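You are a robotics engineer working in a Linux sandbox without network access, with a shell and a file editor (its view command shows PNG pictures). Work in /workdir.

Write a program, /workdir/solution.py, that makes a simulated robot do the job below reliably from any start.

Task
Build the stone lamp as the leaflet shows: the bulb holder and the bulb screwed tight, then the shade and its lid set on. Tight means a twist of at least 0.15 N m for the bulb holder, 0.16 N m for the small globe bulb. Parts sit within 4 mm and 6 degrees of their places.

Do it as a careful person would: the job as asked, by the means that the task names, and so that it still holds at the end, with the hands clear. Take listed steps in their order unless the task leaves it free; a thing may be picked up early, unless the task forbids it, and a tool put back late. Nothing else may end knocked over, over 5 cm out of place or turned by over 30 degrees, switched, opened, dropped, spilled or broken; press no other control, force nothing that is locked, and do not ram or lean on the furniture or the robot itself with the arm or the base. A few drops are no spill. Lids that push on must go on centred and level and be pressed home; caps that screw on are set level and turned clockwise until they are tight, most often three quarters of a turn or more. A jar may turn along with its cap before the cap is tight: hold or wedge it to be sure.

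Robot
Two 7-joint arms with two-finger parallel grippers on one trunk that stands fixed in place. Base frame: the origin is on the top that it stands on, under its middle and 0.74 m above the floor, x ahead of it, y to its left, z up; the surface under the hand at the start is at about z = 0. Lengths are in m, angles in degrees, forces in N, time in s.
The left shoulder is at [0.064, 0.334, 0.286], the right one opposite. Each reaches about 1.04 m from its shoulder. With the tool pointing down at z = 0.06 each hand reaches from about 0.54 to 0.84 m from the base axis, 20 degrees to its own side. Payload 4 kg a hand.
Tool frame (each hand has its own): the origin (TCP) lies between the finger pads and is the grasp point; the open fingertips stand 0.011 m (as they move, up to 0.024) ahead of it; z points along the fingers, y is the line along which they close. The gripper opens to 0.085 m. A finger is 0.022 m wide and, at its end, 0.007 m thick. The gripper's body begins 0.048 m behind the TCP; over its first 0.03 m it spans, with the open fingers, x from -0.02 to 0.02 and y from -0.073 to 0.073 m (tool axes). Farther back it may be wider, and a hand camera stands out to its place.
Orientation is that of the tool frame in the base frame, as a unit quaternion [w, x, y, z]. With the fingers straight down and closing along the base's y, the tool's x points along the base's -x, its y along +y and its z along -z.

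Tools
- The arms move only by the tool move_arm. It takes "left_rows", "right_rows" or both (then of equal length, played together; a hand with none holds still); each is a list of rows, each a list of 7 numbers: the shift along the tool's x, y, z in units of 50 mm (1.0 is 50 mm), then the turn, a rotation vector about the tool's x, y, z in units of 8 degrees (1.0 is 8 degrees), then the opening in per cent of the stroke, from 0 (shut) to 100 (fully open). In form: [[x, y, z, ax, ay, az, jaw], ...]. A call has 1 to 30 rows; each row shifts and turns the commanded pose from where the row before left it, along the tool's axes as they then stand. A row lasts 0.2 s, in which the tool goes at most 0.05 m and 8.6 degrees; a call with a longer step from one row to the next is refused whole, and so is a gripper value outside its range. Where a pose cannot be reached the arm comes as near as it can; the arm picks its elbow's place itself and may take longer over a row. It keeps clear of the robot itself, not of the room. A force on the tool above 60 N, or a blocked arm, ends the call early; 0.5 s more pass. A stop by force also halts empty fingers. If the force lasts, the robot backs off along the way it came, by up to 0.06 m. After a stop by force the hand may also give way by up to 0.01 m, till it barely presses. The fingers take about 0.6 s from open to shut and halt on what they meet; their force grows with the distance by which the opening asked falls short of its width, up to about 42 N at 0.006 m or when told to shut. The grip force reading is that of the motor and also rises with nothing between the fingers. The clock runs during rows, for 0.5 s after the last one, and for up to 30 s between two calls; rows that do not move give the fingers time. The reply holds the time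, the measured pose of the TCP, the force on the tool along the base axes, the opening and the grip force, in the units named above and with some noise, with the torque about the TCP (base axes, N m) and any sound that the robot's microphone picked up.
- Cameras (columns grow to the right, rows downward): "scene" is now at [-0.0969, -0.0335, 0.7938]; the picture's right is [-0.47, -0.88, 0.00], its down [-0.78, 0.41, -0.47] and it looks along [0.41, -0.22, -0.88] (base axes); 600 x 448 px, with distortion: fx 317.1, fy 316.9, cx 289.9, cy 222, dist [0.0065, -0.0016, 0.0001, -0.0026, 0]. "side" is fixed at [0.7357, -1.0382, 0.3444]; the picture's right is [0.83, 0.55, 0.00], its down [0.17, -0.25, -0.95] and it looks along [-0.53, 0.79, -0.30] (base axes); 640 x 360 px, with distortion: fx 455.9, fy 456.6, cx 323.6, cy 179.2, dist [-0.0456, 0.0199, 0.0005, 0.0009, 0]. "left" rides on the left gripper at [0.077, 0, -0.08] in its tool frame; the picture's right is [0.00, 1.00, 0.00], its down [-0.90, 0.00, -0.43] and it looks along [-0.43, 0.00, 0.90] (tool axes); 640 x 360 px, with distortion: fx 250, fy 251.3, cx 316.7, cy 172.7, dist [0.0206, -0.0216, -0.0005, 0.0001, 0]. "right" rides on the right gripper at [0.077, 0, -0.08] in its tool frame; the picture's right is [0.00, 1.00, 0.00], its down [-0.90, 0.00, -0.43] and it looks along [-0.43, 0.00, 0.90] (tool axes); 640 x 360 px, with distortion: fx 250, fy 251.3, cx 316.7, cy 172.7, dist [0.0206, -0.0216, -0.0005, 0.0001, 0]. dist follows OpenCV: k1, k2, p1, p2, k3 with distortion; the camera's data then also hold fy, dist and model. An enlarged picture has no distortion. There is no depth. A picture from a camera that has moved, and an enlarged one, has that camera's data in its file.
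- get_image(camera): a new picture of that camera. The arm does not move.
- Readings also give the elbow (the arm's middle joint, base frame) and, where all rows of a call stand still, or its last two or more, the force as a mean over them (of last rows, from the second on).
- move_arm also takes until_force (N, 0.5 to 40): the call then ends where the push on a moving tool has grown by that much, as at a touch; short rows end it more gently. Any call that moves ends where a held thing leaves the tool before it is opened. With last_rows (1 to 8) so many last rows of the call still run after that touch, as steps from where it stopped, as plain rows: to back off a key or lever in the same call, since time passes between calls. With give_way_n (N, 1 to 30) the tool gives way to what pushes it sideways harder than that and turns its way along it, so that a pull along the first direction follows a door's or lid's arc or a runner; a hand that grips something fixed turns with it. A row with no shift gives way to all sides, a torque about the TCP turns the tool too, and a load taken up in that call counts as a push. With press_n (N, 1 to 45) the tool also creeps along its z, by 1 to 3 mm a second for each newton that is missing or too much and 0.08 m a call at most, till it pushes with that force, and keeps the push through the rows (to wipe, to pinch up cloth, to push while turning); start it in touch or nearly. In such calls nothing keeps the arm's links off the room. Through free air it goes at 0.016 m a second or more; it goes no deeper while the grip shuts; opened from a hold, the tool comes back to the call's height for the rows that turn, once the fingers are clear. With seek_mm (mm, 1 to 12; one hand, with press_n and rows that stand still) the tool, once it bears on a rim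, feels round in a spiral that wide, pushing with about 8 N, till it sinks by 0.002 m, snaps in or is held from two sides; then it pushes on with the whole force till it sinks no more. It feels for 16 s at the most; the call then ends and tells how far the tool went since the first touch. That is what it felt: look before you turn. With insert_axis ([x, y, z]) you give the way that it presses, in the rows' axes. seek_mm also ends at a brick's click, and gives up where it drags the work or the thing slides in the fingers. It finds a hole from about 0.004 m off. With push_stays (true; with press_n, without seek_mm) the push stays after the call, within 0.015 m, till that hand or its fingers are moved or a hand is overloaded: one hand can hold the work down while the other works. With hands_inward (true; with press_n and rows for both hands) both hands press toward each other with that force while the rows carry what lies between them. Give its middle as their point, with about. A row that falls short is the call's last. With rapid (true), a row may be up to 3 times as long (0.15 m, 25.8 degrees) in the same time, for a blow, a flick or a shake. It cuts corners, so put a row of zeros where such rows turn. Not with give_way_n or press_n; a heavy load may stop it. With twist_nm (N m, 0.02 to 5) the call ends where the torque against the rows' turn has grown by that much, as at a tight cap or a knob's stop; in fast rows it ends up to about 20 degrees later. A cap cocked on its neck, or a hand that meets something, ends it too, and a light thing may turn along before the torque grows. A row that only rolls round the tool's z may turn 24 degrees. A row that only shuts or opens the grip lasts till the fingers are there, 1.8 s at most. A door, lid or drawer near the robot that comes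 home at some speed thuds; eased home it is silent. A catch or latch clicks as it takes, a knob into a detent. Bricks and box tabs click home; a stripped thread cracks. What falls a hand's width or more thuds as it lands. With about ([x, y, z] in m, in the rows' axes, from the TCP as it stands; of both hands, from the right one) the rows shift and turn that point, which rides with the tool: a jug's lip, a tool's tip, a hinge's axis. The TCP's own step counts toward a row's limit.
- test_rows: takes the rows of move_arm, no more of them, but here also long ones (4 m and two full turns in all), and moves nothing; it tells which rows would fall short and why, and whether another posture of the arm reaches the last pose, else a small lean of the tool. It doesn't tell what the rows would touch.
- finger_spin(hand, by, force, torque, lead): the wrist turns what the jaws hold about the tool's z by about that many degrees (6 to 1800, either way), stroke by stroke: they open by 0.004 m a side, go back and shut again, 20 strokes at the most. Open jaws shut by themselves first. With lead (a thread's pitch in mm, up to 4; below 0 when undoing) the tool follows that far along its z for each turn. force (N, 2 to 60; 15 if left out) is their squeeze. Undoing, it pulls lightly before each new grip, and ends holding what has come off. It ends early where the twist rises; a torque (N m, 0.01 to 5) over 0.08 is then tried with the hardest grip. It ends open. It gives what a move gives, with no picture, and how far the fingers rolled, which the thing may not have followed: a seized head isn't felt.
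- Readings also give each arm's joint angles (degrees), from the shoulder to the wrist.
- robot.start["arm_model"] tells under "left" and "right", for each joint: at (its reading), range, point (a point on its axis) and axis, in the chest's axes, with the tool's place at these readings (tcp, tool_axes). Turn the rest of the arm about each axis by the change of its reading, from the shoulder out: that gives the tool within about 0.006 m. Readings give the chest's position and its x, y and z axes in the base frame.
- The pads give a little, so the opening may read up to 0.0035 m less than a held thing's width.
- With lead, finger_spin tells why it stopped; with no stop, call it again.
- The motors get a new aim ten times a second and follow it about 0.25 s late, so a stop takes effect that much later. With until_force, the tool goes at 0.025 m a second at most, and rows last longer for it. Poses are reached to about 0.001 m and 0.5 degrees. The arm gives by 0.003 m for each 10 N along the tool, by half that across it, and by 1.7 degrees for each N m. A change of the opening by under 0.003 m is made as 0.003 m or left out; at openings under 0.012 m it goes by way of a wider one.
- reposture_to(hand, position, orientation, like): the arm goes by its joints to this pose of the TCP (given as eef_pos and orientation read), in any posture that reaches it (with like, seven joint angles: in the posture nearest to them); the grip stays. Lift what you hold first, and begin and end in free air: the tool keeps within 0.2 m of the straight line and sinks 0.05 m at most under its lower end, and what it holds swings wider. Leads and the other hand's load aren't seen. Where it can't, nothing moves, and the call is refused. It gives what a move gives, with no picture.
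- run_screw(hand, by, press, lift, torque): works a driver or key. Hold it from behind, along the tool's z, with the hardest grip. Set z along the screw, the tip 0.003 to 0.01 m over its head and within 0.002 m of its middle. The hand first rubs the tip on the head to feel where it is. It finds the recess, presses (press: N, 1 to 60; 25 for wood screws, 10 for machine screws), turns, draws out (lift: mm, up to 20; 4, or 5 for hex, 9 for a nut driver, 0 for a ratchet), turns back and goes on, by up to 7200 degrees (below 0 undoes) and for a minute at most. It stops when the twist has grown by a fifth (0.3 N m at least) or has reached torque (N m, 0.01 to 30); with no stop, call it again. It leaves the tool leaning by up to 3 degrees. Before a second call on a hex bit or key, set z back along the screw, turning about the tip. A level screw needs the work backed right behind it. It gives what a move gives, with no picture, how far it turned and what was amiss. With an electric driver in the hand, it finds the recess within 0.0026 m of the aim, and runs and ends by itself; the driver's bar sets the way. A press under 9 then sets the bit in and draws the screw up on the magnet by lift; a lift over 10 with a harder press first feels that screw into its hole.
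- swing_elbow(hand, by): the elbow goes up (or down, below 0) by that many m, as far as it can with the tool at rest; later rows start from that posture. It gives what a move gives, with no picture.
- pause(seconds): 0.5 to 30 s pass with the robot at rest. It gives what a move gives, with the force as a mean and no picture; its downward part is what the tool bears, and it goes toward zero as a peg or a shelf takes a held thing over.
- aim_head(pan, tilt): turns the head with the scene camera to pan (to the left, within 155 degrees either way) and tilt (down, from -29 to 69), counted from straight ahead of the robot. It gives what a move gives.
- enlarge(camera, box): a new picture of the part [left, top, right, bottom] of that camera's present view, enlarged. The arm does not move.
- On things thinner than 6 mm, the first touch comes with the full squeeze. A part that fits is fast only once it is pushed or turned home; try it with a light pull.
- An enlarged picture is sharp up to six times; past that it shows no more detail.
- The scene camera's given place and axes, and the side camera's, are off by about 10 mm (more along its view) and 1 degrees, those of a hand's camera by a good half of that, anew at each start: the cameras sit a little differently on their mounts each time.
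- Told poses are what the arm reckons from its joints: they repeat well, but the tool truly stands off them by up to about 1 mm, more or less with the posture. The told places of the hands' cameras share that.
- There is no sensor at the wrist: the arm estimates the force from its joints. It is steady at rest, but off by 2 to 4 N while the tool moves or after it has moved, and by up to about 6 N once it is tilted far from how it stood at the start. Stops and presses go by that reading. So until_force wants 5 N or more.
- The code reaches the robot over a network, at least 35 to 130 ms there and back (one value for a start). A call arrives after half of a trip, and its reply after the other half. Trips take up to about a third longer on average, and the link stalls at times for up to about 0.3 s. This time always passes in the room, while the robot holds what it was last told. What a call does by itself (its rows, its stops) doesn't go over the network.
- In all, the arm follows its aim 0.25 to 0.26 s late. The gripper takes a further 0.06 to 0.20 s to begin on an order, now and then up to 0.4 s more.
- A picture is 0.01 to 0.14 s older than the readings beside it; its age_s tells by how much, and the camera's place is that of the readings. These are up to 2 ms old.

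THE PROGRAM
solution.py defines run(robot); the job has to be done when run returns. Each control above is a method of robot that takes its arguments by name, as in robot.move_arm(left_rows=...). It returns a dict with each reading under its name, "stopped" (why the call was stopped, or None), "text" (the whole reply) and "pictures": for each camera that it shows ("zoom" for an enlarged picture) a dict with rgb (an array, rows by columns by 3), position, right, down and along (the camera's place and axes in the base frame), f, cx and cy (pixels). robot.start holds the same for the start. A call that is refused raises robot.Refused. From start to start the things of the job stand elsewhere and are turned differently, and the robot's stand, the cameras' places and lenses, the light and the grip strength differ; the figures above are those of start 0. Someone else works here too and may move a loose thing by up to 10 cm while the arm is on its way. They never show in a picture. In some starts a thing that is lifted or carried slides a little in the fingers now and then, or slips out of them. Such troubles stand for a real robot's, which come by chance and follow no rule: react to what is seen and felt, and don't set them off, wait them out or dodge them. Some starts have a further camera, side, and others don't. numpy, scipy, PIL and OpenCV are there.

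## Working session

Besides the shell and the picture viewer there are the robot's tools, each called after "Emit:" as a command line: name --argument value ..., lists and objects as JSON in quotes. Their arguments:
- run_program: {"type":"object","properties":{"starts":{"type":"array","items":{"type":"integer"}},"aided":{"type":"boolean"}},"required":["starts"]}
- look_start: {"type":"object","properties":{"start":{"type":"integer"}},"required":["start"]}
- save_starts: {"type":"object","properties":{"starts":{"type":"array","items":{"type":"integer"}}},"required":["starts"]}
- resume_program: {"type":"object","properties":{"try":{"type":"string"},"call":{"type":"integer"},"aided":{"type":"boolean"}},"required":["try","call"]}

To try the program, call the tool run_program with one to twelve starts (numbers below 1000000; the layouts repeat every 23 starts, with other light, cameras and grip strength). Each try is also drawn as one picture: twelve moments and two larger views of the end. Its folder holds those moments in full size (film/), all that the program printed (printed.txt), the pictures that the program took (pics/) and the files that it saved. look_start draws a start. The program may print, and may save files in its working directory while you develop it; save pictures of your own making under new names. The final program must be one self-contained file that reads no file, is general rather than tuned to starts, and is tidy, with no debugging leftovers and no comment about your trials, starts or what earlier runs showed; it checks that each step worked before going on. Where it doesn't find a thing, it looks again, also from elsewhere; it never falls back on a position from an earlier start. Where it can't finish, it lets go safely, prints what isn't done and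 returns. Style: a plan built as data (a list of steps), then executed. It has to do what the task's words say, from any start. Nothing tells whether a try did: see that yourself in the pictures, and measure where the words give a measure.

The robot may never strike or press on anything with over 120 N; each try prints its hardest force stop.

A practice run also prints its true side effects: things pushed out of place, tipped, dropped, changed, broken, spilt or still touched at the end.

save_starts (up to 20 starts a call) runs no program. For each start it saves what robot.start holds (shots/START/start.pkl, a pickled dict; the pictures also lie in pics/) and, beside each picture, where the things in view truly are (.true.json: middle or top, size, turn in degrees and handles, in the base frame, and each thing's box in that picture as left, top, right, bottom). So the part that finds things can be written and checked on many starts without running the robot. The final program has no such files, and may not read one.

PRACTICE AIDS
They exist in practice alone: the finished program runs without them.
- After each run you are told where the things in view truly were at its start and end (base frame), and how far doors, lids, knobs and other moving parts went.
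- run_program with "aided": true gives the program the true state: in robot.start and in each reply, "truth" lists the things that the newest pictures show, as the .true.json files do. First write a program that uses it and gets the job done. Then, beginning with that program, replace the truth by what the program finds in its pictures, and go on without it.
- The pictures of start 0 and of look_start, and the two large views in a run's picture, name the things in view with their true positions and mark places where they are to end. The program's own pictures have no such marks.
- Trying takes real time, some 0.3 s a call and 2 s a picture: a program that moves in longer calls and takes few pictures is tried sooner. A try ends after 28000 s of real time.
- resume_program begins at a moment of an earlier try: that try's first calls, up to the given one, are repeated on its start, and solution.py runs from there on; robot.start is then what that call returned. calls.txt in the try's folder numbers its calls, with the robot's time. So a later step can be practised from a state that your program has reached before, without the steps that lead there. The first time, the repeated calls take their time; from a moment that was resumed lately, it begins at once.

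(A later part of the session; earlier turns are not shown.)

```bash
cd /workdir && ls && ls src tmp | head -150 && wc -l src/*.py && cat tmp/build.sh
```

```text
__pycache__
pics
runs
shots
solution.py
src
start0
tmp
src:
a_geometry.py
b_shapes.py
c_vision.py
d_hand.py
e_room.py
f_find.py
g_arm.py
h_survey.py
i_scan.py
j_plan.py
k_job.py

tmp:
a.png
b.png
base.py
build.sh
chroma.py
dev.py
dry.py
dry0.txt
gt.pkl
k.py
leaf.py
load.py
lst.py
m0.png
m1.png
m2.png
mk.sh
mont.py
mounts.pkl
o32.pkl
old
probe_lib.py
prof.py
res.py
restore.py
sh.py
src_034
src_036
src_037
src_038
src_good12
sub.py
t1.py
t10.py
t11.py
t12.py
t13.py
t14.py
t15.py
t16.py
t17.py
t18.py
t19.py
t2.py
t20.py
t21.py
t22.py
t23.py
t24.py
t25.py
t26.py
t27.py
t28.py
t29.py
t3.py
t30.py
t31.py
t32.py
t33.py
t34.py
t35.py
t36.py
t37.py
t38.py
t39.py
t4.py
t40.py
t41.py
t42.py
t43.py
t44.py
t45.py
t46.py
t47.py
t48.py
t49.py
t5.py
t6.py
t7.py
t8.py
t9.py
var.py
why.sh
x1.py
x10.py
x10a.py
x2.py
x3.py
x4.py
x5.py
x6.py
x7.py
x8.py
x9.py
xl.py
xlib.py
  117 src/a_geometry.py
  127 src/b_shapes.py
  217 src/c_vision.py
   59 src/d_hand.py
  130 src/e_room.py
   94 src/f_find.py
  256 src/g_arm.py
  219 src/h_survey.py
   74 src/i_scan.py
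  249 src/j_plan.py
  509 src/k_job.py
 2051 total
#!/bin/bash
cd /workdir; cat src/[a-z]_*.py "$@" > solution.py; python -m py_compile solution.py
```

```bash
cd /workdir && cat src/a_geometry.py src/b_shapes.py
```

```text
"""Builds the stone lamp: stones and spacers onto the rod, then holder, bulb, shade and lid.

All lengths are in metres and all angles in degrees, except in the profiles (millimetres).
"""
from contextlib import suppress
from dataclasses import dataclass, field
from functools import lru_cache
from itertools import islice, product, takewhile

import cv2
import numpy as np
from scipy.spatial.transform import Rotation

UP = np.array([0.0, 0.0, 1.0])


class Trouble(Exception):
    """A step did not work out; the message says what was seen or felt."""


class Lost(Trouble):
    """A part is not to be found anywhere."""


# ----------------------------------------------------------------------------- geometry

def unit(v):
    return v / (np.linalg.norm(v, axis=-1, keepdims=True) + 1e-12)


def turn(vector):
    return Rotation.from_rotvec(vector).as_matrix()


def rot_z(degrees):
    c, s = np.cos(np.radians(degrees)), np.sin(np.radians(degrees))
    return np.array([[c, -s, 0], [s, c, 0], [0, 0, 1]])


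def rot_y(degrees):
    c, s = np.cos(np.radians(degrees)), np.sin(np.radians(degrees))
    return np.array([[c, 0, s], [0, 1, 0], [-s, 0, c]])


def angle_between(a, b):
    return float(np.degrees(np.arccos(np.clip(unit(a) @ unit(b), -1, 1))))


def heading_of(v):
    return float(np.degrees(np.arctan2(v[1], v[0])))


def upright_on(axis):
    """The smallest rotation that takes the vertical to this axis."""
    hinge = np.cross(UP, axis)
    if np.linalg.norm(hinge) < 1e-9:
        return np.eye(3) if axis[2] > 0 else rot_y(180)
    return turn(unit(hinge) * np.radians(angle_between(UP, axis)))


def direction(heading, lean):
    """The unit vector that leans from the vertical toward a compass heading."""
    return rot_z(heading) @ rot_y(lean) @ UP


def downward(heading, lean=0.0):
    """Tool orientation: fingers down, camera toward the heading; a lean lifts the camera."""
    return rot_z(heading) @ np.diag([1.0, -1.0, -1.0]) @ rot_y(lean)


@dataclass
class Pose:
    p: np.ndarray
    R: np.ndarray = field(default_factory=lambda: np.eye(3))

    def __matmul__(self, other):
        return Pose(self.p + self.R @ other.p, self.R @ other.R)

    @property
    def axis(self):
        return self.R[:, 2]

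    @property
    def tilt(self):
        return angle_between(self.axis, UP)

    def inverse(self):
        return Pose(-self.R.T @ self.p, self.R.T)

    def outward(self, points):
        return points @ self.R.T + self.p

    def inward(self, points):
        return (points - self.p) @ self.R

    def shifted(self, shift):
        return Pose(self.p + shift, self.R)

    def raised(self, height):
        return self.shifted(height * UP)

    def toward(self, other, share):
        swing = Rotation.from_matrix(self.R.T @ other.R).as_rotvec()
        return Pose(self.p + share * (other.p - self.p), self.R @ turn(share * swing))

    def gap(self, other):
        """Distance and angle to another pose."""
        swing = Rotation.from_matrix(self.R.T @ other.R).magnitude()
        return float(np.linalg.norm(other.p - self.p)), float(np.degrees(swing))


def box_distance(points, middle, half):
    """Signed distance of points from boxes that lie along the axes."""
    q = np.abs(points - middle) - half
    return np.linalg.norm(np.maximum(q, 0), axis=-1) + np.minimum(q.max(axis=-1), 0)


# ----------------------------------------------------------------------------- the parts

class Shape:
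    """A turned part. The profile lists (radius, height) counter-clockwise from the underside;
    a third entry marks a corner that shows as a line even where it is no outline. The band
    (radius, from, to) is where the pads take it, or the rim if it lies head down. Lying is its
    tilt once it has fallen over, and its paint is to be seen on at least the share fill of it."""

    CELL, BORDER = 0.0001, 0.01

    def __init__(self, paint, profile, band=(0, 0, 0), lying=(), rim=(), flips=False, fill=0.7):
        self.paint, self.lying, self.flips, self.fill = paint, lying, flips, fill
        self.band, self.rim = (tuple(length / 1000 for length in lengths) for lengths in (band, rim))
        self.corners = np.array([c[:2] for c in profile], float) / 1000
        self.sharp = np.array([len(c) > 2 for c in profile])
        self.radius, self.height = self.corners.max(axis=0)
        self.size = float(np.hypot(2 * self.radius, self.height))
        self.sides = np.roll(self.corners, -1, axis=0) - self.corners
        self.normals = unit(self.sides[:, ::-1] * [1, -1])
        self.extent = np.array([self.radius + self.BORDER, self.height + 2 * self.BORDER])
        solid = np.zeros((self.extent[::-1] / self.CELL + 2).astype(int), np.uint8)
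        cv2.fillPoly(solid, [np.round((self.corners + [0, self.BORDER]) / self.CELL).astype(np.int32)], 1)
        outside, inside = (cv2.distanceTransform(m, cv2.DIST_L2, 5) for m in (1 - solid, solid))
        self.section = (outside - inside) * self.CELL
        self.skin = self._skin()

    def _skin(self, spacing=0.005):
        rings = []
        for corner, side in zip(self.corners, self.sides):
            for share in np.arange(0, 1, spacing / max(np.linalg.norm(side), spacing)):
                r, z = corner + share * side
                a = np.linspace(0, 2 * np.pi, max(1, int(2.4 * np.pi * r / spacing)), endpoint=False)
                rings.append(np.column_stack([r * np.cos(a), r * np.sin(a), z + 0 * a]))
        return np.vstack(rings)

    def middle(self, pose):
        return pose.p + pose.axis * self.height / 2

    def lowest(self, pose):
        upness = pose.axis[2]
        return pose.p[2] + np.min(self.corners @ [-np.sqrt(max(0, 1 - upness ** 2)), upness])

    def highest(self, pose):
        return pose.outward(self.skin)[:, 2].max()

    def flipped(self, pose):
        return pose @ Pose(self.height * UP, rot_y(180))

    def distance(self, points):
        """Signed distance of points (in the part's frame) from the part."""
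        r, z = np.hypot(points[..., 0], points[..., 1]), points[..., 2] + self.BORDER
        near_r, near_z = np.minimum(r, self.extent[0]), np.clip(z, 0, self.extent[1])
        within = self.section[(near_z / self.CELL + 0.5).astype(int), (near_r / self.CELL + 0.5).astype(int)]
        return within + np.hypot(r - near_r, z - near_z)

    def blocks(self, points, rays, length=None):
        """Whether rays from these points run through the part (its own frame)."""
        steps = np.concatenate([np.arange(0.0006, 0.005, 0.0007), np.arange(0.005, length or self.size, 0.0018)])
        return (self.distance(points[:, None] + steps[:, None] * rays[:, None]) < -0.00025).any(axis=1)

    def lines(self, eye, spacing):
        """Points of the lines seen from the eye, the direction across each line, and which of
        the points lie on the outline against the background (all in the part's frame)."""
        far, facing = np.hypot(eye[0], eye[1]) + 1e-9, np.arctan2(eye[1], eye[0])
        counts = np.where(self.corners[:, 0] > 0, np.maximum(12, 2 * np.pi * self.corners[:, 0] / spacing), 0).astype(int)
        ring = np.repeat(np.arange(len(counts)), counts)
        around = np.concatenate([(np.arange(n) + 0.5) * 2 * np.pi / n for n in counts if n])
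        sight = np.column_stack([far * np.cos(around), np.full(len(ring), eye[2])]) - self.corners[ring]
        after, before = self.normals[ring], self.normals[ring - 1]
        shows_after, shows_before = (sight * after).sum(1) > 0, (sight * before).sum(1) > 0
        bulges = before[:, 0] * after[:, 1] > before[:, 1] * after[:, 0]
        rim = (shows_after != shows_before) & bulges
        keep = rim | (shows_after & shows_before & self.sharp[ring])
        spots, angles, rims = [self.corners[ring][keep]], [around[keep]], [rim[keep]]
        normals, slopes = [(after + before)[keep]], [np.zeros((keep.sum(), 2))]
        for corner, side, normal in zip(self.corners, self.sides, self.normals):
            n = int(np.linalg.norm(side) / spacing)
            cosine = (corner @ normal - normal[1] * eye[2]) / (normal[0] * far + 1e-12)
            if n and normal[0] > 0 and corner[0] > 0 and abs(cosine) < 1:
                spots.append(np.tile(corner + np.outer((np.arange(n) + 0.5) / n, side), (2, 1)))
                angles.append(np.repeat([np.arccos(cosine), -np.arccos(cosine)], n))
                rims.append(np.ones(2 * n, bool))
                normals.append(np.tile(normal, (2 * n, 1)))
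                slopes.append(np.tile(side, (2 * n, 1)))
        a, rim, slopes = np.concatenate(angles) + facing, np.concatenate(rims), np.vstack(slopes)

        def spun(rz):
            return np.column_stack([rz[:, 0] * np.cos(a), rz[:, 0] * np.sin(a), rz[:, 1]])

        points = spun(np.vstack(spots))
        along = np.where(slopes.any(axis=1)[:, None], spun(slopes), np.column_stack([-np.sin(a), np.cos(a), 0 * a]))
        rays = unit(eye - points)
        across = unit(np.cross(rays, along))
        across *= np.where((across * spun(np.vstack(normals))).sum(1) < 0, -1, 1)[:, None]
        seen = ~self.blocks(points, rays)
        points, across, rays, rim = points[seen], across[seen], rays[seen], rim[seen]
        return points, across, rim & ~self.blocks(points + 0.0006 * across, -rays)


def ring(paint, radius, height, round_off, bore, chamfer):
    """A ring with rounded outer edges and a chamfered bore."""
    a = np.radians([0, 30, 60, 90])
    low = [(radius - round_off * (1 - np.sin(t)), round_off * (1 - np.cos(t))) for t in a]
    high = [(r, height - z) for r, z in low[::-1]]
    inner = [(bore + chamfer, height, 1), (bore, height - chamfer, 1), (bore, chamfer, 1), (bore + chamfer, 0, 1)]
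    return Shape(paint, low + high + inner, (radius, 0.7 * round_off, height - 0.7 * round_off), (90,), flips=True)


STONES = {"green": 28.85, "red": 26.85, "blue": 24.85, "yellow": 22.85, "purple": 20.85, "white": 19.05}
SHAPES = {f"{colour} stone": ring(colour, radius, 13, 2.8, 5.4, 0.6) for colour, radius in STONES.items()}
SHAPES.update({
    "spacer": ring("brass", 10.95, 9, 1.1, 5.55, 0.7),
    "holder": Shape("brass", [(5.3, 0, 1), (29.2, 0), (29.2, 3, 1), (24.8, 3), (24.8, 9.2, 1), (23.5, 10.8), (13.4, 11),
                              (13.8, 19), (13.8, 31), (13.4, 35.1), (12.4, 36.2, 1), (7, 36.2, 1), (6.0, 35.1, 1),
                              (6.0, 20)], (13.8, 15, 35), (116,), rim=(29.2, 0, 3)),
    "bulb": Shape("white", [(0, 0), (2.5, 0), (5.4, 2.8), (5.4, 15, 1), (12, 19.2, 1), (12.4, 28.4, 1), (16.5, 35.5, 1),
                            (16.5, 47.6, 1), (8.7, 55.9), (0, 57.9)], (16.5, 35.5, 47.6), (75, 95)),
    "shade": Shape("amber", [(25.5, 0, 1), (28.8, 0, 1), (28.8, 5, 1), (28.8, 73, 1), (28.8, 78, 1), (25.5, 78, 1)],
                   (29, 45, 78), (90,), flips=True, fill=0.45),
    "lid": Shape("brass", [(0, 0), (23.4, 0), (25, 1.5, 1), (25, 7), (28.8, 7), (28.8, 8.8), (4, 14), (4, 16.3),
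                           (7.8, 18.4), (7.8, 26.2), (6.2, 27.9, 1), (0, 27.9)], (7.9, 18.4, 26.2), (140, 180), rim=(28.8, 6.5, 9.3)),
})
FOOT = Shape("brown", [(0, 0), (63, 0), (64.7, 2), (64.7, 12), (63, 14.6), (55.5, 18), (52, 23, 1), (0, 23)])
ROD = Shape("brass", [(0, 23), (20, 23), (21, 24.6), (21, 26.2), (19, 27.4), (4.9, 29.5), (4.9, 157.2), (3.9, 160, 1),
                      (0, 160)])
```

```bash
cd /workdir && cat src/c_vision.py src/d_hand.py src/e_room.py
```

```text
# ----------------------------------------------------------------------------- seeing

def ramp(x, low, high):
    return np.clip((x - low) / (high - low), 0, 1)


def tones(rgb, grey, floor=6.0):
    """Lightness, warmth and goldenness, all counted from the board's grey. Shadows leave the
    last two nearly alone; wood is warm but not golden, brass is both."""
    r, g, b = np.moveaxis(np.log(rgb + floor) - np.log(grey + floor), -1, 0)
    return (r + g + b) / 3, r - b, g - b - 0.62 * (r - b)


def paint_share(paint, light, warm, gold):
    """How well pixels match a paint, from 0 to 1."""
    if paint in ("brass", "yellow"):
        return ramp(gold, 0.05, 0.11) * ramp(warm, 0.25, 0.5)
    if paint == "amber":
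        return ramp(warm - 0.4 * light, 1.2, 1.45) * ramp(gold, -0.33, -0.25) * ramp(gold, 0.13, 0.08)
    if paint == "green":
        return ramp(gold, 0.15, 0.3) * ramp(warm, 0.25, 0.0)
    if paint == "red":
        return ramp(gold, -0.2, -0.35) * ramp(warm, 0.35, 0.6) * ramp(light, -1.5, -1.2)
    if paint == "blue":
        return ramp(warm, -0.25, -0.45) * ramp(gold, -0.22, -0.12)
    if paint == "purple":
        return ramp(gold, -0.12, -0.25) * ramp(warm, 0.2, 0.0)
    if paint == "white":
        pale = ramp(light + 2.5 * np.minimum(warm, 0.35), 0.2, 0.45)
        return pale * ramp(np.abs(gold), 0.1, 0.06) * ramp(warm + 0.35 * np.maximum(light, 0), 0.56, 0.44)
    if paint == "brown":
        return ramp(gold, 0.0, -0.04) * ramp(warm, 0.2, 0.35) * ramp(light, 0.2, -0.1)
    return ramp(warm, 0.45, 0.2) * ramp(np.abs(gold), 0.12, 0.06)


class View:
    """One picture, with the camera's pose, and the tool and jaws that may hide things in it."""

    def __init__(self, picture, grey, mount=None, tool=None, opening=0.0):
        axes = np.column_stack([picture[key] for key in ("right", "down", "along")])
        self.told = Pose(np.array(picture["position"], float), Rotation.from_matrix(axes).as_matrix())
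        self.mount = mount or Pose(np.zeros(3))
        self.f, self.centre = picture["f"], np.array([picture["cx"], picture["cy"]])
        self.rgb = cv2.GaussianBlur(np.asarray(picture["rgb"], np.float32), (0, 0), 0.8)
        self.grey, self.tool, self.opening = np.asarray(grey, np.float32), tool, opening
        self.cache = {}

    @property
    def camera(self):
        return self.told @ self.mount

    def project(self, points):
        q = self.camera.inward(points)
        return self.centre + self.f * q[..., :2] / np.maximum(q[..., 2:], 1e-3)

    def ground(self, pixel, height):
        """The point at this height that a pixel shows."""
        ray = self.camera.R @ np.append((np.asarray(pixel) - self.centre) / self.f, 1)
        return self.camera.p + ray * (height - self.camera.p[2]) / min(ray[2], -1e-3)

    def shows(self, points, margin=0.0015):
        """Which points lie in the picture and are not behind the fingers."""
        uv = self.project(points)
        inside = ((uv > 2) & (uv < np.array(self.rgb.shape[1::-1]) - 3)).all(axis=-1)
        if self.tool is None:
            return inside
        eye = self.tool.inward(self.camera.p)
        rays = self.tool.inward(points) - eye
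        rays[np.abs(rays) < 1e-9] = 1e-9
        for middle, half in zip(*finger_boxes(self.opening)):
            ends = (middle - eye - half - margin) / rays, (middle - eye + half + margin) / rays
            enter, leave = np.minimum(*ends).max(axis=-1), np.maximum(*ends).min(axis=-1)
            inside &= (enter > leave) | (enter > 1.2)
        return inside

    def sample(self, image, points):
        uv = self.project(points).astype(np.float32)
        return cv2.remap(image, uv[..., 0], uv[..., 1], cv2.INTER_LINEAR, borderMode=cv2.BORDER_REPLICATE)

    def paint(self, paint):
        if paint not in self.cache:
            self.cache[paint] = paint_share(paint, *tones(self.rgb, self.grey)).astype(np.float32)
        return self.cache[paint]

    def layers(self, paint, pixels):
        """Tones and the paint's share as one image, smoothed for steps of so many pixels."""
        blur = int(np.log2(max(pixels, 1)) + 0.5)
        if (paint, blur) not in self.cache:
            light, warm, gold = tones(self.rgb, self.grey, 20.0)
            image = np.dstack([0.7 * light, warm, 3.5 * gold, self.paint(paint)]).astype(np.float32)
            self.cache[paint, blur] = cv2.GaussianBlur(image, (0, 0), 0.5 * 2 ** blur) if blur else image
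        return self.cache[paint, blur]


def find_edges(view, paint, points, across, outline, reach):
    """For each point of a line, how far across it the picture's edge lies, and how plain it is."""
    pixel = np.median(view.camera.inward(points)[:, 2]) / view.f
    step = max(pixel * 0.8, reach / 9)
    count = max(3, int(round(reach / step)))
    steps = np.arange(-count - 1, count + 2)
    strip = view.sample(view.layers(paint, step / pixel), points[:, None] + (steps * step)[:, None] * across[:, None])
    change = strip[:, 2:] - strip[:, :-2]
    contrast = np.linalg.norm(change[..., :3], axis=-1)
    plain = contrast / (contrast + 0.1)
    plain[outline] = 0.6 * plain[outline] + 0.5 * np.clip(-2 * change[outline, :, 3], -0.5, 1)
    inner = contrast[:, 1:-1]
    peaks = (inner >= contrast[:, :-2]) & (inner >= contrast[:, 2:])
    merit = peaks * np.maximum(plain[:, 1:-1], 0) * (1 - 0.5 * (steps[2:-2] / count) ** 2)
    rows, best = np.arange(len(points)), merit.argmax(axis=1)
    before, at, after = (contrast[rows, best + k] for k in range(3))
    fine = np.clip(0.5 * (after - before) / np.maximum(2 * at - before - after, 1e-6), -0.5, 0.5)
    return (steps[2:-2][best] + fine) * step, (peaks * np.maximum(plain[:, 1:-1], 0))[rows, best], pixel


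def match(shape, pose, view, reach, spacing, hidden=None):
    """Pairs the part's lines with the picture's edges: points, directions, offsets, weights,
    which of the points are outline, and the size of a pixel."""
    points, across, outline = shape.lines(pose.inward(view.camera.p), spacing)
    points, across = pose.outward(points), across @ pose.R.T
    seen = view.shows(points)
    if hidden is not None:
        seen &= ~hidden(view, points)
    if seen.sum() < 8:
        return np.zeros((0, 3)), np.zeros((0, 3)), np.zeros(0), np.zeros(0), np.zeros(0, bool), 0.001
    points, across, outline = points[seen], across[seen], outline[seen]
    offsets, plain, pixel = find_edges(view, shape.paint, points, across, outline, reach)
    return points, across, offsets, plain * np.where(outline, 1.0, 0.6), outline, pixel


def solve(rows, offsets, weights, reach, firm_rows, firm_offsets):
    """Robust least squares over the edges, together with some firm equations."""
    step = np.zeros(rows.shape[1])
    for width in (0.8, 0.4, 0.25):
        w = weights / (1 + ((offsets - rows @ step) / (width * reach)) ** 2) ** 2
        step = np.linalg.solve(rows.T @ (rows * w[:, None]) + firm_rows.T @ firm_rows,
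                               rows.T @ (w * offsets) + firm_rows.T @ firm_offsets)
    return step


COARSE = (0.007, 0.004, 0.0025, 0.0015)
FINE = (0.002, 0.0012, 0.0008, 0.0006, 0.0006)
LEVEL = np.eye(3)[:2]
CHANCE_EDGE = 0.15


def fit(shape, pose, view, reaches, floor=None, steady=(), hidden=None, gripped=False):
    """Moves the pose till the part's lines lie on the picture's edges. With a floor, the part
    rests on that height. Its axis keeps its angles to the steady directions. A gripped part
    stays midway between the pads."""
    cosines = [(view.tool.R[:, 1], 0.0)] if gripped else [(way, pose.axis @ way) for way in steady]
    for reach in reaches:
        spacing = shape.radius / (5 if reach > 0.002 else 10)
        points, across, offsets, weights, *_ = match(shape, pose, view, reach, spacing, hidden)
        middle, hinges = shape.middle(pose), pose.R[:, :2] / shape.radius
        rows = np.hstack([across, np.cross(points - middle, across) @ hinges])
        firm, wanted = list(np.diag([0.1, 0.1, 0.1, 0.3, 0.3])), [0.0] * 5
        if gripped:
            weight = 4.0 if reach > 0.002 else 0.5
            firm.append([*weight * view.tool.R[:, 1], 0, 0])
            wanted.append(-weight * view.tool.inward(middle)[1])
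        for way, cosine in cosines:
            firm.append([0, 0, 0, *np.cross(pose.axis, way) @ hinges])
            wanted.append(cosine - pose.axis @ way)
        if floor is not None:
            firm.append([0, 0, 30, 0, 0])
            wanted.append(30 * (floor - shape.lowest(pose)))
        step = solve(rows, offsets, weights, reach, np.array(firm), np.array(wanted))
        R = turn(hinges @ step[3:]) @ pose.R
        pose = Pose(middle + step[:3] - R[:, 2] * shape.height / 2, R)
    return pose


def silhouette(shape, pose, view):
    """The pixels that the part covers."""
    a = np.linspace(0, 2 * np.pi, 32, endpoint=False)
    r, z = shape.corners.T[:, :, None]
    rings = view.project(pose.outward(np.stack([r * np.cos(a), r * np.sin(a), z + 0 * a], axis=-1)))
    rings = np.clip(np.round(rings), -5000, 5000).astype(np.int32)
    mask = np.zeros(view.rgb.shape[:2], np.uint8)
    for pair in zip(rings, np.roll(rings, 1, axis=0)):
        cv2.fillConvexPoly(mask, cv2.convexHull(np.vstack(pair)), 1)
    return mask > 0


def agreement(shape, pose, view, hidden=None, reach=0.001):
    """How much of the part's lines lies on edges in the picture, as a share of its outline."""
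    _, _, offsets, weights, outline, pixel = match(shape, pose, view, reach, shape.radius / 10, hidden)
    found = weights / (1 + (offsets / (reach / 4 + 0.6 * pixel)) ** 2)
    return float(np.sum(found - CHANCE_EDGE) / max(outline.sum(), 50))


def polish(shape, pose, view, ways, worth, **terms):
    """Fits anew from a little way off along two directions, since lines may settle on their
    neighbours' edges, and returns the pose that is worth most."""
    best = fit(shape, pose, view, FINE, **terms)
    for stride, reaches in ((0.006, COARSE[1:] + FINE), (0.003, FINE)):
        starts = [pose.shifted(stride * ways @ steps) for steps in product((-1, 0, 1), repeat=2)]
        pose = best = max([best] + [fit(shape, start, view, reaches, **terms) for start in starts], key=worth)
    return best


def fit_in_hand(shape, place, view):
    """Where a gripped part is, which may have slid from its place between the pads."""
    def worth(pose):
        far, swing = place.gap(pose)
        return agreement(shape, pose, view) - 8 * far - 0.002 * swing

    return polish(shape, place, view, view.tool.R[:, ::2], worth, gripped=True)


def resting(shape, view, pixel, axis, floor):
    """The pose with this axis that rests on the floor and shows its middle at the pixel."""
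    pose = Pose(np.zeros(3), upright_on(axis))
    rise = shape.middle(pose)[2] - shape.lowest(pose)
    return pose.shifted(view.ground(pixel, floor + rise) - shape.middle(pose))


# ----------------------------------------------------------------------------- the hand's shape

STROKE = 0.085
PAD_FLANK = 0.011, (0.0014, 0.0074), (-0.0371, -0.0027)


def fingertip(opening):
    """How far the fingertips stand ahead of the TCP; the fingers swing on 57 mm links."""
    return np.sqrt(0.057 ** 2 - (opening / 2 - 0.006) ** 2) - 0.0327


def as_boxes(spans):
    spans = np.array(spans, float)
    return (spans[:, ::2] + spans[:, 1::2]) / 2, np.abs(spans[:, 1::2] - spans[:, ::2]) / 2


def finger_boxes(opening):
    """Pads, their backs and the knuckles in the tool frame, as middles and half sizes."""
    tip, y = fingertip(opening), opening / 2
    spans = []
    for s in (1, -1):
        spans += [(-0.011, 0.011, s * y, s * (y + 0.007), tip - 0.038, tip),
                  (-0.008, 0.008, s * y, s * (y + 0.014), tip - 0.038, tip - 0.006),
                  (-0.014, 0.014, s * y, s * (y + 0.022), tip - 0.048, tip - 0.034),
                  (-0.019, 0.019, s * (y + 0.001), s * (0.044 + 0.37 * opening), tip - 0.066, tip - 0.042),
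                  (-0.02, 0.02, s * 0.02, s * 0.073, -0.098, tip - 0.06)]
    return as_boxes(spans)


def box_skin(middle, half, spacing):
    ticks = [np.linspace(-1, 1, int(2 * h / spacing) + 2) for h in half]
    grid = np.array(list(product(*ticks)))
    return middle + half * grid[np.abs(grid).max(axis=1) == 1]


def with_radius(points, radius=0.0):
    return np.column_stack([points, np.full(len(points), radius)])


@lru_cache(maxsize=64)
def finger_balls(opening):
    """The fingers as small balls (x, y, z, radius) in the tool frame."""
    pieces = zip(*finger_boxes(opening), [0.0035, 0.006, 0.007, 0.008, 0.012] * 2, [0, 0, 0.001, 0.002, 0.003] * 2)
    return np.vstack([with_radius(box_skin(middle, half, spacing), pad) for middle, half, spacing, pad in pieces])


def body_balls():
    """Palm, cameras and wrist in the same form."""
    boxes = as_boxes([(-0.02, 0.02, -0.03, 0.03, -0.1, -0.048), (-0.055, -0.03, -0.02, 0.02, -0.123, -0.083),
                      (0.065, 0.1, -0.016, 0.016, -0.115, -0.08), (0.04, 0.075, -0.012, 0.012, -0.126, -0.11),
                      (0.04, 0.085, -0.047, 0.047, -0.175, -0.135)])
    neck = [(0, 0, -h, 0.042 if h < 0.17 else 0.051) for h in np.arange(0.125, 0.34, 0.015)]
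    return np.vstack([with_radius(box_skin(*box, 0.008), 0.003) for box in zip(*boxes)] + [neck])


BODY = body_balls()
CAMERA = Pose(np.array([0.077, 0.0, -0.08]), rot_y(-25.5) @ rot_z(90))


# ----------------------------------------------------------------------------- what stands where

BOARD_TOP = 0.012
BOARD_HALF = np.array([0.13, 0.36])
BOARD_TRIM = 0.006
BULB_STAND = np.array([-0.06, -0.315, 0.014]), np.array([0.021, 0.021, 0.014])
BULB_IN_STAND = 0.0155
LEAFLET_HALF, LEAFLET_TOP, LEAFLET_LEAN = 0.21, 0.265, 30
LOOKALIKES = (("spacer", "holder", "lid", "yellow stone"), ("white stone", "bulb"))
ROBOT_POSTS = [([0.06, 0.33, 0.0], [0.06, 0.33, 0.29], 0.05), ([0.06, -0.33, 0.0], [0.06, -0.33, 0.29], 0.05),
               ([0.0, 0.0, 0.0], [0.0, 0.0, 0.1], 0.05), ([0.0, 0.0, 0.1], [-0.06, 0.0, 0.8], 0.04)]


@dataclass(eq=False)
class Part:
    kind: str
    pose: Pose
    score: float = 0.0

    @property
    def shape(self):
        return SHAPES[self.kind]

    @property
    def middle(self):
        return self.shape.middle(self.pose)


def lookalikes(kind):
    return next((group for group in LOOKALIKES if kind in group), (kind,))


def post_distance(points, start, end, radius):
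    start, along = np.asarray(start), np.subtract(end, start)
    share = np.clip((points - start) @ along / (along @ along), 0, 1)
    return np.linalg.norm(points - start - share[..., None] * along, axis=-1) - radius


class Room:
    """The board, the leaflet behind it, the lamp with what is built on it, and the loose parts."""

    def __init__(self):
        self.board = self.leaflet = self.lamp = None
        self.parts, self.built, self.to_build = [], [], []

    def on_lamp(self, height):
        return self.lamp.raised(height)

    def lamp_pieces(self):
        if self.lamp is None:
            return []
        return [(FOOT, self.lamp), (ROD, self.lamp)] + [(SHAPES[kind], self.on_lamp(z)) for kind, z in self.built]

    def lamp_top(self):
        return max(pose.p[2] + shape.height for shape, pose in self.lamp_pieces())

    def build(self, kind, height):
        self.built.append((kind, height))
        self.to_build.remove(kind)

    def loose(self, kind):
        return [part for part in self.parts if part.kind == kind]

    def missing(self, kind):
        return self.to_build.count(kind) - len(self.loose(kind))

    def apart_from(self, kind, point):
        """The loose parts that cannot be older sightings of such a part at this point."""
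        return [part for part in self.parts
                if part.kind not in lookalikes(kind) or part.shape.distance(part.pose.inward(point)) > 0.007]

    def note(self, part):
        """Takes a part just seen into the list, in place of older sightings of it."""
        self.parts = self.apart_from(part.kind, part.middle)
        if self.missing(part.kind) <= 0:
            self.parts.remove(min(self.loose(part.kind), key=lambda old: old.score))
        self.parts.append(part)

    def things(self, but=None):
        return self.lamp_pieces() + [(part.shape, part.pose) for part in self.parts if part is not but]

    def board_edge(self, point):
        """How far a point lies outside the board, and the heading that leads off the board there."""
        spot = self.board.inward(point)[:2]
        over = np.abs(spot) - BOARD_HALF
        way = np.sign(spot) * (np.clip(over + 0.015, 0, None) if over.min() > -0.015 else over == over.max())
        return float(box_distance(spot, 0, BOARD_HALF)), heading_of(self.board.R[:2, :2] @ way)

    def ground_distance(self, points):
        if self.board is None:
            return points[..., 2]
        local = self.board.inward(points)
        plate = box_distance(local, 0, np.append(BOARD_HALF + 0.0015, BOARD_TOP))
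        return np.minimum(np.minimum(points[..., 2], plate), box_distance(local, *BULB_STAND))

    def fixture_distance(self, points, posts=()):
        """Distance from the leaflet and from the robot's own posts."""
        gaps = [post_distance(points, *post) for post in [*ROBOT_POSTS, *posts]]
        if self.leaflet is not None:
            x, y, z = np.moveaxis(self.leaflet.inward(points), -1, 0)
            lean = np.radians(LEAFLET_LEAN)
            out = np.stack([z * np.sin(lean) - x * np.cos(lean), np.abs(y) - LEAFLET_HALF, z - LEAFLET_TOP])
            gaps.append(np.linalg.norm(np.maximum(out, 0), axis=0) + np.minimum(out.max(axis=0), 0) - 0.002)
        return np.min(gaps, axis=0)

    def thing_distance(self, points, things, within=0.1):
        gaps = np.full(points.shape[:-1], within)
        for shape, pose in things:
            near = ((points - shape.middle(pose)) ** 2).sum(axis=-1) < (shape.size / 2 + within) ** 2
            if near.any():
                gaps[near] = np.minimum(gaps[near], shape.distance(pose.inward(points[near])))
        return gaps


def hidden_by(things):
    """A test for points that these things hide from a camera."""
    def hidden(view, points):
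        result = np.zeros(len(points), bool)
        rays = unit(view.camera.p - points)
        for shape, pose in things:
            to_thing = shape.middle(pose) - points
            ahead = (to_thing * rays).sum(axis=1)
            near = (np.linalg.norm(np.cross(to_thing, rays), axis=1) < shape.size / 2) & (ahead > -shape.size / 2)
            if near.any():
                starts = points[near] + rays[near] * np.maximum(ahead[near] - shape.size / 2, 0)[:, None]
                result[near] |= shape.blocks(pose.inward(starts), rays[near] @ pose.R)
        return result
    return hidden
```

```bash
cd /workdir && cat src/f_find.py src/g_arm.py
```

```text
# ----------------------------------------------------------------------------- telling parts apart

PLAIN_ENOUGH = 0.2
HIGHEST_PERCH = 0.06


def merit(shape, pose, view, hidden=None):
    """How well a part explains a picture: its lines lie on edges and its paint fills it."""
    return agreement(shape, pose, view, hidden) * (0.2 + 0.8 * min(painted(shape, pose, view) / shape.fill, 1))


def painted(shape, pose, view):
    """The share of the part's place in the picture that has its paint."""
    covered = silhouette(shape, pose, view)
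    return float(view.paint(shape.paint)[covered].mean()) if covered.sum() > 20 else 0.0


def stances(shape, spot, room, others):
    """The ways in which a part may rest near this spot: its axis and the height under it. It
    stands or lies on the board, the table or another thing, or is propped on one of them."""
    outside, heading = room.board_edge(spot)
    floors = [BOARD_TOP] * (outside < 0.015) + [0.0] * (outside > -0.015)
    props = [(heading, 0.0)] if -0.02 < outside < shape.radius + 0.015 else []
    for other, pose in others:
        aside = (spot - other.middle(pose))[:2]
        if np.linalg.norm(aside) < other.radius + shape.radius + 0.005 and other.highest(pose) < HIGHEST_PERCH:
            props += [(heading_of(aside), floor) for floor in floors]
            floors += [other.highest(pose)] if other.radius > 1.5 * other.height else []
    if shape is SHAPES["bulb"] and np.linalg.norm(room.board.inward(spot)[:2] - BULB_STAND[0][:2]) < 0.04:
        yield UP, BULB_IN_STAND
    for floor in floors:
        yield UP, floor
        for tilt, around in product(shape.lying, range(0, 180 if shape.flips else 360, 30)):
            yield direction(around, tilt), floor
    for (heading, floor), tilt in product(props, (15, 30, 45)):
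        yield direction(heading, tilt), floor


def likelihood(shape, pose, floor, room, others):
    """How believable it is that a part stays as it is: standing, lying or propped."""
    skin, footing = pose.outward(shape.skin), np.append(shape.middle(pose)[:2], floor)[None]
    skin = skin[skin[:, 2] > floor + 0.0045]
    gap = min(room.thing_distance(skin, others).min(), room.ground_distance(skin).min() if floor == 0 else 1)
    if gap < -0.005 or min(room.ground_distance(footing), room.thing_distance(footing, others)) > 0.004:
        return 0.6
    if pose.tilt < 1:
        return 1.0
    propped = gap < 0.003 and pose.tilt > 10
    return 0.9 if propped or any(abs(pose.tilt - tilt) < 12 for tilt in shape.lying) else 0.7


def onto_paint(shape, pose, view):
    """Slides a part over its floor till it sits on the middle of the paint around it."""
    paint = view.paint(shape.paint)[::4, ::4]
    pixels = 4.0 * np.stack(np.meshgrid(*map(np.arange, paint.shape[::-1])), axis=-1)
    for _ in range(3):
        covered = silhouette(shape, pose, view)[::4, ::4].astype(np.float32)
        span = 2 * int(0.25 * np.sqrt(covered.sum())) + 1
        found = paint * cv2.dilate(covered, np.ones((span, span)))
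        if found.sum() < 5:
            break
        now, then = (view.ground(np.tensordot(m, pixels) / m.sum(), shape.middle(pose)[2]) for m in (covered, found))
        pose = pose.shifted(then - now)
    return pose


def identify(kinds, view, spot, room, others):
    """The part, of these kinds, that best explains the picture around a spot among other things."""
    def rated(kind, pose, floor):
        shape = SHAPES[kind]
        pose = shape.flipped(pose) if shape.flips and pose.tilt > 90 else pose
        return Part(kind, pose, likelihood(shape, pose, floor, room, others) * merit(shape, pose, view, hidden))

    trials, pixel, hidden = [], view.project(spot), hidden_by(others)
    for kind in kinds:
        shape = SHAPES[kind]
        reaches = [shape.size * share for share in (0.2, 0.12, 0.07, 0.04)]
        rough = []
        for axis, floor in stances(shape, spot, room, others):
            terms = {"floor": floor, "steady": LEVEL if axis is UP else (), "hidden": hidden}
            seed = resting(shape, view, pixel, axis, floor)
            centred, steady = onto_paint(shape, seed, view), LEVEL if axis is UP else [UP]
            for pose in (fit(shape, seed, view, reaches, **terms), fit(shape, centred, view, reaches[1:], floor, steady, hidden)):
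                rough.append((axis is not UP, -agreement(shape, pose, view, hidden, 0.002), pose, terms))
        for _, _, pose, terms in sorted(rough, key=lambda trial: trial[:2])[:12]:
            trials.append((rated(kind, fit(shape, pose, view, FINE, **terms), terms["floor"]), terms))
    part, terms = max(trials, key=lambda trial: trial[0].score)
    if part.score > PLAIN_ENOUGH / 2:
        pose = polish(part.shape, part.pose, view, view.camera.R[:, :2],
                      lambda pose: rated(part.kind, pose, terms["floor"]).score, **terms)
        part = rated(part.kind, pose, terms["floor"])
    return part


# ----------------------------------------------------------------------------- an arm

UPPER_ARM, FOREARM, WRIST = 0.4208, 0.3143, 0.3095
JOINT_RANGES = np.array([[-125, 125], [-45, 105], [-1, 1], [14, 141], [-140, 140], [12, 112], [-166, 166]], float)
JOINT_WEIGHTS = np.array([1, 1, 0, 1, 0.6, 0.6, 0.25])
TRAVEL_ROOM = 0.025


class Arm:
    """Readings, kinematics and motions of one arm. Joint angles are kept with the signs that
    make both arms alike; planning leaves the third joint at zero, with the elbow up."""

    def __init__(self, robot, readings, room, name):
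        self.robot, self.readings, self.room, self.name = robot, readings, room, name
        self.side = 1 if name == "left" else -1
        self.signs = np.array([-self.side, 1, self.side, 1, self.side, 1, self.side])
        self.shoulder = np.array(readings["chest position"]) + [0.06, 0.33 * self.side, 0]
        self.other, self.held, self.jaws = None, None, STROKE
        self.mount, self.grey = Pose(np.zeros(3)), np.full(3, 100.0)

    def read(self, key):
        return np.array(self.readings[f"{self.name}_{key}"], float)

    @property
    def pose(self):
        return Pose(self.read("eef_pos"), Rotation.from_quat(np.roll(self.read("orientation"), -1)).as_matrix())

    @property
    def opening(self):
        return float(self.read("opening"))

    def call(self, control, **arguments):
        reply = getattr(self.robot, control)(**arguments)
        self.readings.update({key: value for key, value in reply.items() if key != "pictures"})
        return reply

    # kinematics

    def links(self, q):
        """Elbow, wrist and tool pose for these joint angles."""
        upper = rot_z(q[0]) @ rot_y(q[1])
        lower = upper @ rot_z(q[2]) @ rot_y(q[3])
        R = lower @ rot_z(q[4]) @ rot_y(q[5]) @ rot_z(q[6] + 180)
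        elbow = self.shoulder + UPPER_ARM * upper[:, 2]
        wrist = elbow + FOREARM * lower[:, 2]
        return elbow, wrist, Pose(wrist + WRIST * R[:, 2], R)

    def solve(self, pose):
        """Joint angles for a tool pose; they may lie out of range."""
        w = pose.p - WRIST * pose.axis - self.shoulder
        far = np.linalg.norm(w)
        bend = np.arccos(np.clip((far ** 2 - UPPER_ARM ** 2 - FOREARM ** 2) / (2 * UPPER_ARM * FOREARM), -1, 1))
        lift = np.arccos(w[2] / far) - np.arctan2(FOREARM * np.sin(bend), UPPER_ARM + FOREARM * np.cos(bend))
        swing = np.arctan2(w[1], w[0])
        m = (rot_z(np.degrees(swing)) @ rot_y(np.degrees(lift + bend))).T @ pose.R
        hand = np.arctan2(m[1, 2], m[0, 2]), np.arccos(np.clip(m[2, 2], -1, 1)), np.arctan2(-m[2, 1], m[2, 0])
        return np.degrees([swing, lift, 0, bend, *hand])

    def slack(self, pose):
        """By how many degrees the tightest joint stays within its range at this pose."""
        q = self.solve(pose)
        return float(np.delete(np.minimum(q - JOINT_RANGES[:, 0], JOINT_RANGES[:, 1] - q), 2).min())

    def joints(self):
        q, true = self.solve(self.pose), self.signs * self.read("joint angles")
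        q[6] += 360 * np.round((true[6] - q[6]) / 360)
        return q

    def posts(self, parked=False):
        """The arm as thick rods, for the other one to keep clear of."""
        elbow, wrist, tool = self.links(self.solve(self.berth()) if parked else self.signs * self.read("joint angles"))
        return [(self.shoulder, elbow, 0.065), (elbow, wrist, 0.06), (wrist, tool.p - 0.1 * tool.axis, 0.06),
                (tool.outward(np.array([0.03, 0, -0.13])), tool.p - 0.05 * tool.axis, 0.085)]

    # keeping clear

    def balls(self):
        """The hand, roughly, and what it holds."""
        balls = [BODY[::3], BODY[-15:], finger_balls(round(self.opening, 3))[::3]]
        if self.held is not None:
            balls.append(with_radius(self.held.pose.outward(self.held.shape.skin[::2])))
        return np.vstack(balls)

    def gaps(self, poses, balls, things, parked=False):
        """For each ball of the arm at these poses: its gap to the ground, and to anything else."""
        spots = []
        for pose in poses:
            elbow, wrist, _ = self.links(self.solve(pose))
            spots += [np.column_stack([pose.outward(balls[:, :3]), balls[:, 3]]),
                      with_radius(np.linspace(elbow, wrist, 6), 0.05)]
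        points, radii = np.vstack(spots)[:, :3], np.vstack(spots)[:, 3]
        rest = np.minimum(self.room.fixture_distance(points, self.other.posts(parked)),
                          self.room.thing_distance(points, things))
        return self.room.ground_distance(points) - radii, rest - radii

    def clearance(self, poses, balls):
        return float(np.min(self.gaps(poses, balls, self.room.things())))

    def sweep(self, stops):
        """Poses, one row apart, along straight lines between these joint angles."""
        path, last = [self.links(stops[0])[2]], None
        for start, end in zip(stops, stops[1:]):
            for q in np.linspace(start, end, int(np.abs(end - start).sum() / 2) + 2):
                pose = self.links(q)[2]
                far, swing = path[-1].gap(pose)
                if far > 0.04 or swing > 8:
                    path.append(last)
                last = pose
            path.append(last)
        return path

    def detour(self, start, goal, clear):
        """Joint angles on a way round things, found by growing branches from both ends till they meet."""
        def grow(tree, aim):
            branch = min(tree, key=lambda branch: np.linalg.norm((branch[-1] - aim) * JOINT_WEIGHTS))
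            steps = np.linspace(branch[-1], aim, int(np.linalg.norm((branch[-1] - aim) * JOINT_WEIGHTS) / 2.5) + 2)[1:]
            reached = list(takewhile(lambda q: clear(self.links(q)[2]), steps))
            tree.append(branch + reached[-1:])
            return len(reached) == len(steps)

        random, trees = np.random.default_rng(0), ([[start]], [[goal]])
        for _ in range(600):
            spot, angles = random.uniform([0.2, -0.6, 0.12], [0.55, 0.6, 0.45]), random.uniform([0, -60], [360, 60])
            aim = Pose(spot, downward(*angles))
            if self.slack(aim) > 0 and all([grow(tree, self.solve(aim)) for tree in trees]):
                return trees[0][-1] + trees[1][-1][-2::-1]
        return None

    def route(self, goal, searching=True):
        """The lowest way to the goal with room to spare, else the roomiest that will do, else
        a detour if one is searched for, else None."""
        balls, start, here = self.balls(), self.pose, self.joints()
        ends = [(end, 0.7 * self.clearance([end], balls) - 0.001) for end in (start, goal)]

        def lack(path):
            gaps = np.min(self.gaps(path, balls, self.room.things()), axis=0).reshape(len(path), -1).min(axis=1)
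            wanted = np.array([min(TRAVEL_ROOM, *(gap + 0.15 * np.linalg.norm(pose.p - end.p) for end, gap in ends))
                               for pose in path])
            return max(0, np.max(wanted - gaps)) if np.all(gaps >= np.minimum(wanted, 0.4 * wanted)) else np.inf

        best, least = None, np.inf
        for height in (0.0, 0.15, 0.21, 0.27, 0.33, 0.39, 0.45):
            tops = [self.solve(end.raised(max(0, height - end.p[2]))) for end in (start, goal)]
            tops[0][6] += 360 * np.round((here[6] - tops[0][6]) / 360)
            tops = [np.clip(q, JOINT_RANGES[:, 0] - 4, JOINT_RANGES[:, 1] + 4) for q in tops]
            path = self.sweep([here, *tops, self.solve(goal)])
            best, least = min((best, least), (path, lack(path)), key=lambda way: way[1])
            if least == 0:
                break
        if least > 0.008 and searching:
            stops = self.detour(here, self.solve(goal), lambda pose: lack([pose]) < 0.006)
            best = self.sweep(stops) if stops else best
        return best and best[1:-1] + [goal]

    # moving

    def play(self, rows, **options):
        """Runs rows with the jaws as they are; returns why they were stopped, if they were."""
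        for first in range(0, len(rows), 30):
            batch = [[*map(float, row), 100 * self.jaws / STROKE] for row in rows[first:first + 30]]
            stopped = self.call("move_arm", **{f"{self.name}_rows": batch}, **options)["stopped"]
            if self.held is not None and self.opening < 1.6 * self.held.shape.band[0]:
                kind, self.held = self.held.kind, None
                raise Trouble(f"the {kind} slipped out of the {self.name} hand")
            if stopped:
                return stopped
        return None

    def follow(self, *poses, step=0.04, **options):
        """Goes through these poses in straight lines."""
        rows, last = [], self.pose
        for pose in poses:
            start, (far, swing) = last, last.gap(pose)
            count = int(max(far / step, swing / 8.3, 0) + 0.9999)
            for k in range(count):
                following = start.toward(pose, (k + 1) / count)
                move, last = last.inverse() @ following, following
                rows.append([*move.p / 0.05, *Rotation.from_matrix(move.R).as_rotvec(degrees=True) / 8])
        return self.play(rows, **options)

    def is_at(self, pose, distance=0.004, angle=2.0):
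        far, swing = self.pose.gap(pose)
        return far < distance and swing < angle

    def settle(self, pose):
        """Goes straight to a near pose, and takes out what error is left."""
        for _ in range(3):
            if self.is_at(pose, 0.0004, 0.4):
                return
            self.follow(pose, step=0.015)
        if not self.is_at(pose, 0.002):
            raise Trouble(f"the {self.name} hand does not reach a pose it needs")

    def head_for(self, goal):
        path = self.route(goal)
        if path is None:
            raise Trouble(f"there is no clear way for the {self.name} hand")
        self.follow(*path, step=0.045)

    def travel(self, goal):
        for attempt in range(4):
            if attempt == 2:
                self.straighten()
            if not self.is_at(goal):
                self.head_for(goal)
            if self.is_at(goal):
                return
        raise Trouble(f"the {self.name} hand does not get where it should")

    def is_twisted(self):
        """Whether the shoulder has wound itself up, so that it may run into its stops."""
        return np.abs(self.read("joint angles")[[0, 2]]).max() > 115 or abs(self.read("joint angles")[2]) > 90

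    def straighten(self):
        """Brings the arm back into its plain posture, high in front of its shoulder."""
        plain = Pose(np.array([0.42, self.shoulder[1], 0.4]), downward(0))
        for like in ({"like": (self.signs * self.solve(plain)).tolist()}, {}):
            self.head_for(plain)
            if self.pose.p[2] > 0.36:
                with suppress(self.robot.Refused):
                    self.call("reposture_to", hand=self.name, position=plain.p.tolist(), orientation=[0, 1, 0, 0], **like)
                    return

    def set_jaws(self, opening):
        self.jaws = min(opening, STROKE)
        self.play([np.zeros(6)])

    def berth(self):
        """A pose out at the arm's own side, where it leaves the board to the other one."""
        y = self.side * max(0.4, self.side * self.room.board.p[1] + 0.42)
        aside = y - self.shoulder[1]
        ahead = np.sqrt(max(0.3 ** 2 - aside ** 2, 0.1 ** 2))
        return Pose(np.array([self.shoulder[0] + ahead, y, 0.38]), downward(heading_of([ahead, aside])))

    def park(self):
        self.travel(self.berth())

    # looking

    def picture(self, box=(0, 0, 640, 360)):
        return self.robot.enlarge(camera=self.name, box=[float(v) for v in box])["pictures"]["zoom"]

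    def view(self, box=(0, 0, 640, 360)):
        return View(self.picture(box), self.grey, self.mount, self.pose, self.opening)

    def close_up(self, point, radius):
        """An enlarged view of a ball around the point."""
        lens = self.robot.start["pictures"][self.name]
        x, y, z = (self.pose @ CAMERA @ self.mount).inward(point)
        z = max(z, 0.02)
        half = np.clip(lens["f"] * radius * (x * x + y * y + z * z) ** 0.5 / z ** 2, 32, 180)
        u = np.clip(lens["cx"] + lens["f"] * x / z, half, 640 - half)
        v = np.clip(lens["cy"] + lens["f"] * y / z, half, 360 - half)
        return self.view((u - half, v - half, u + half, v + half))
```

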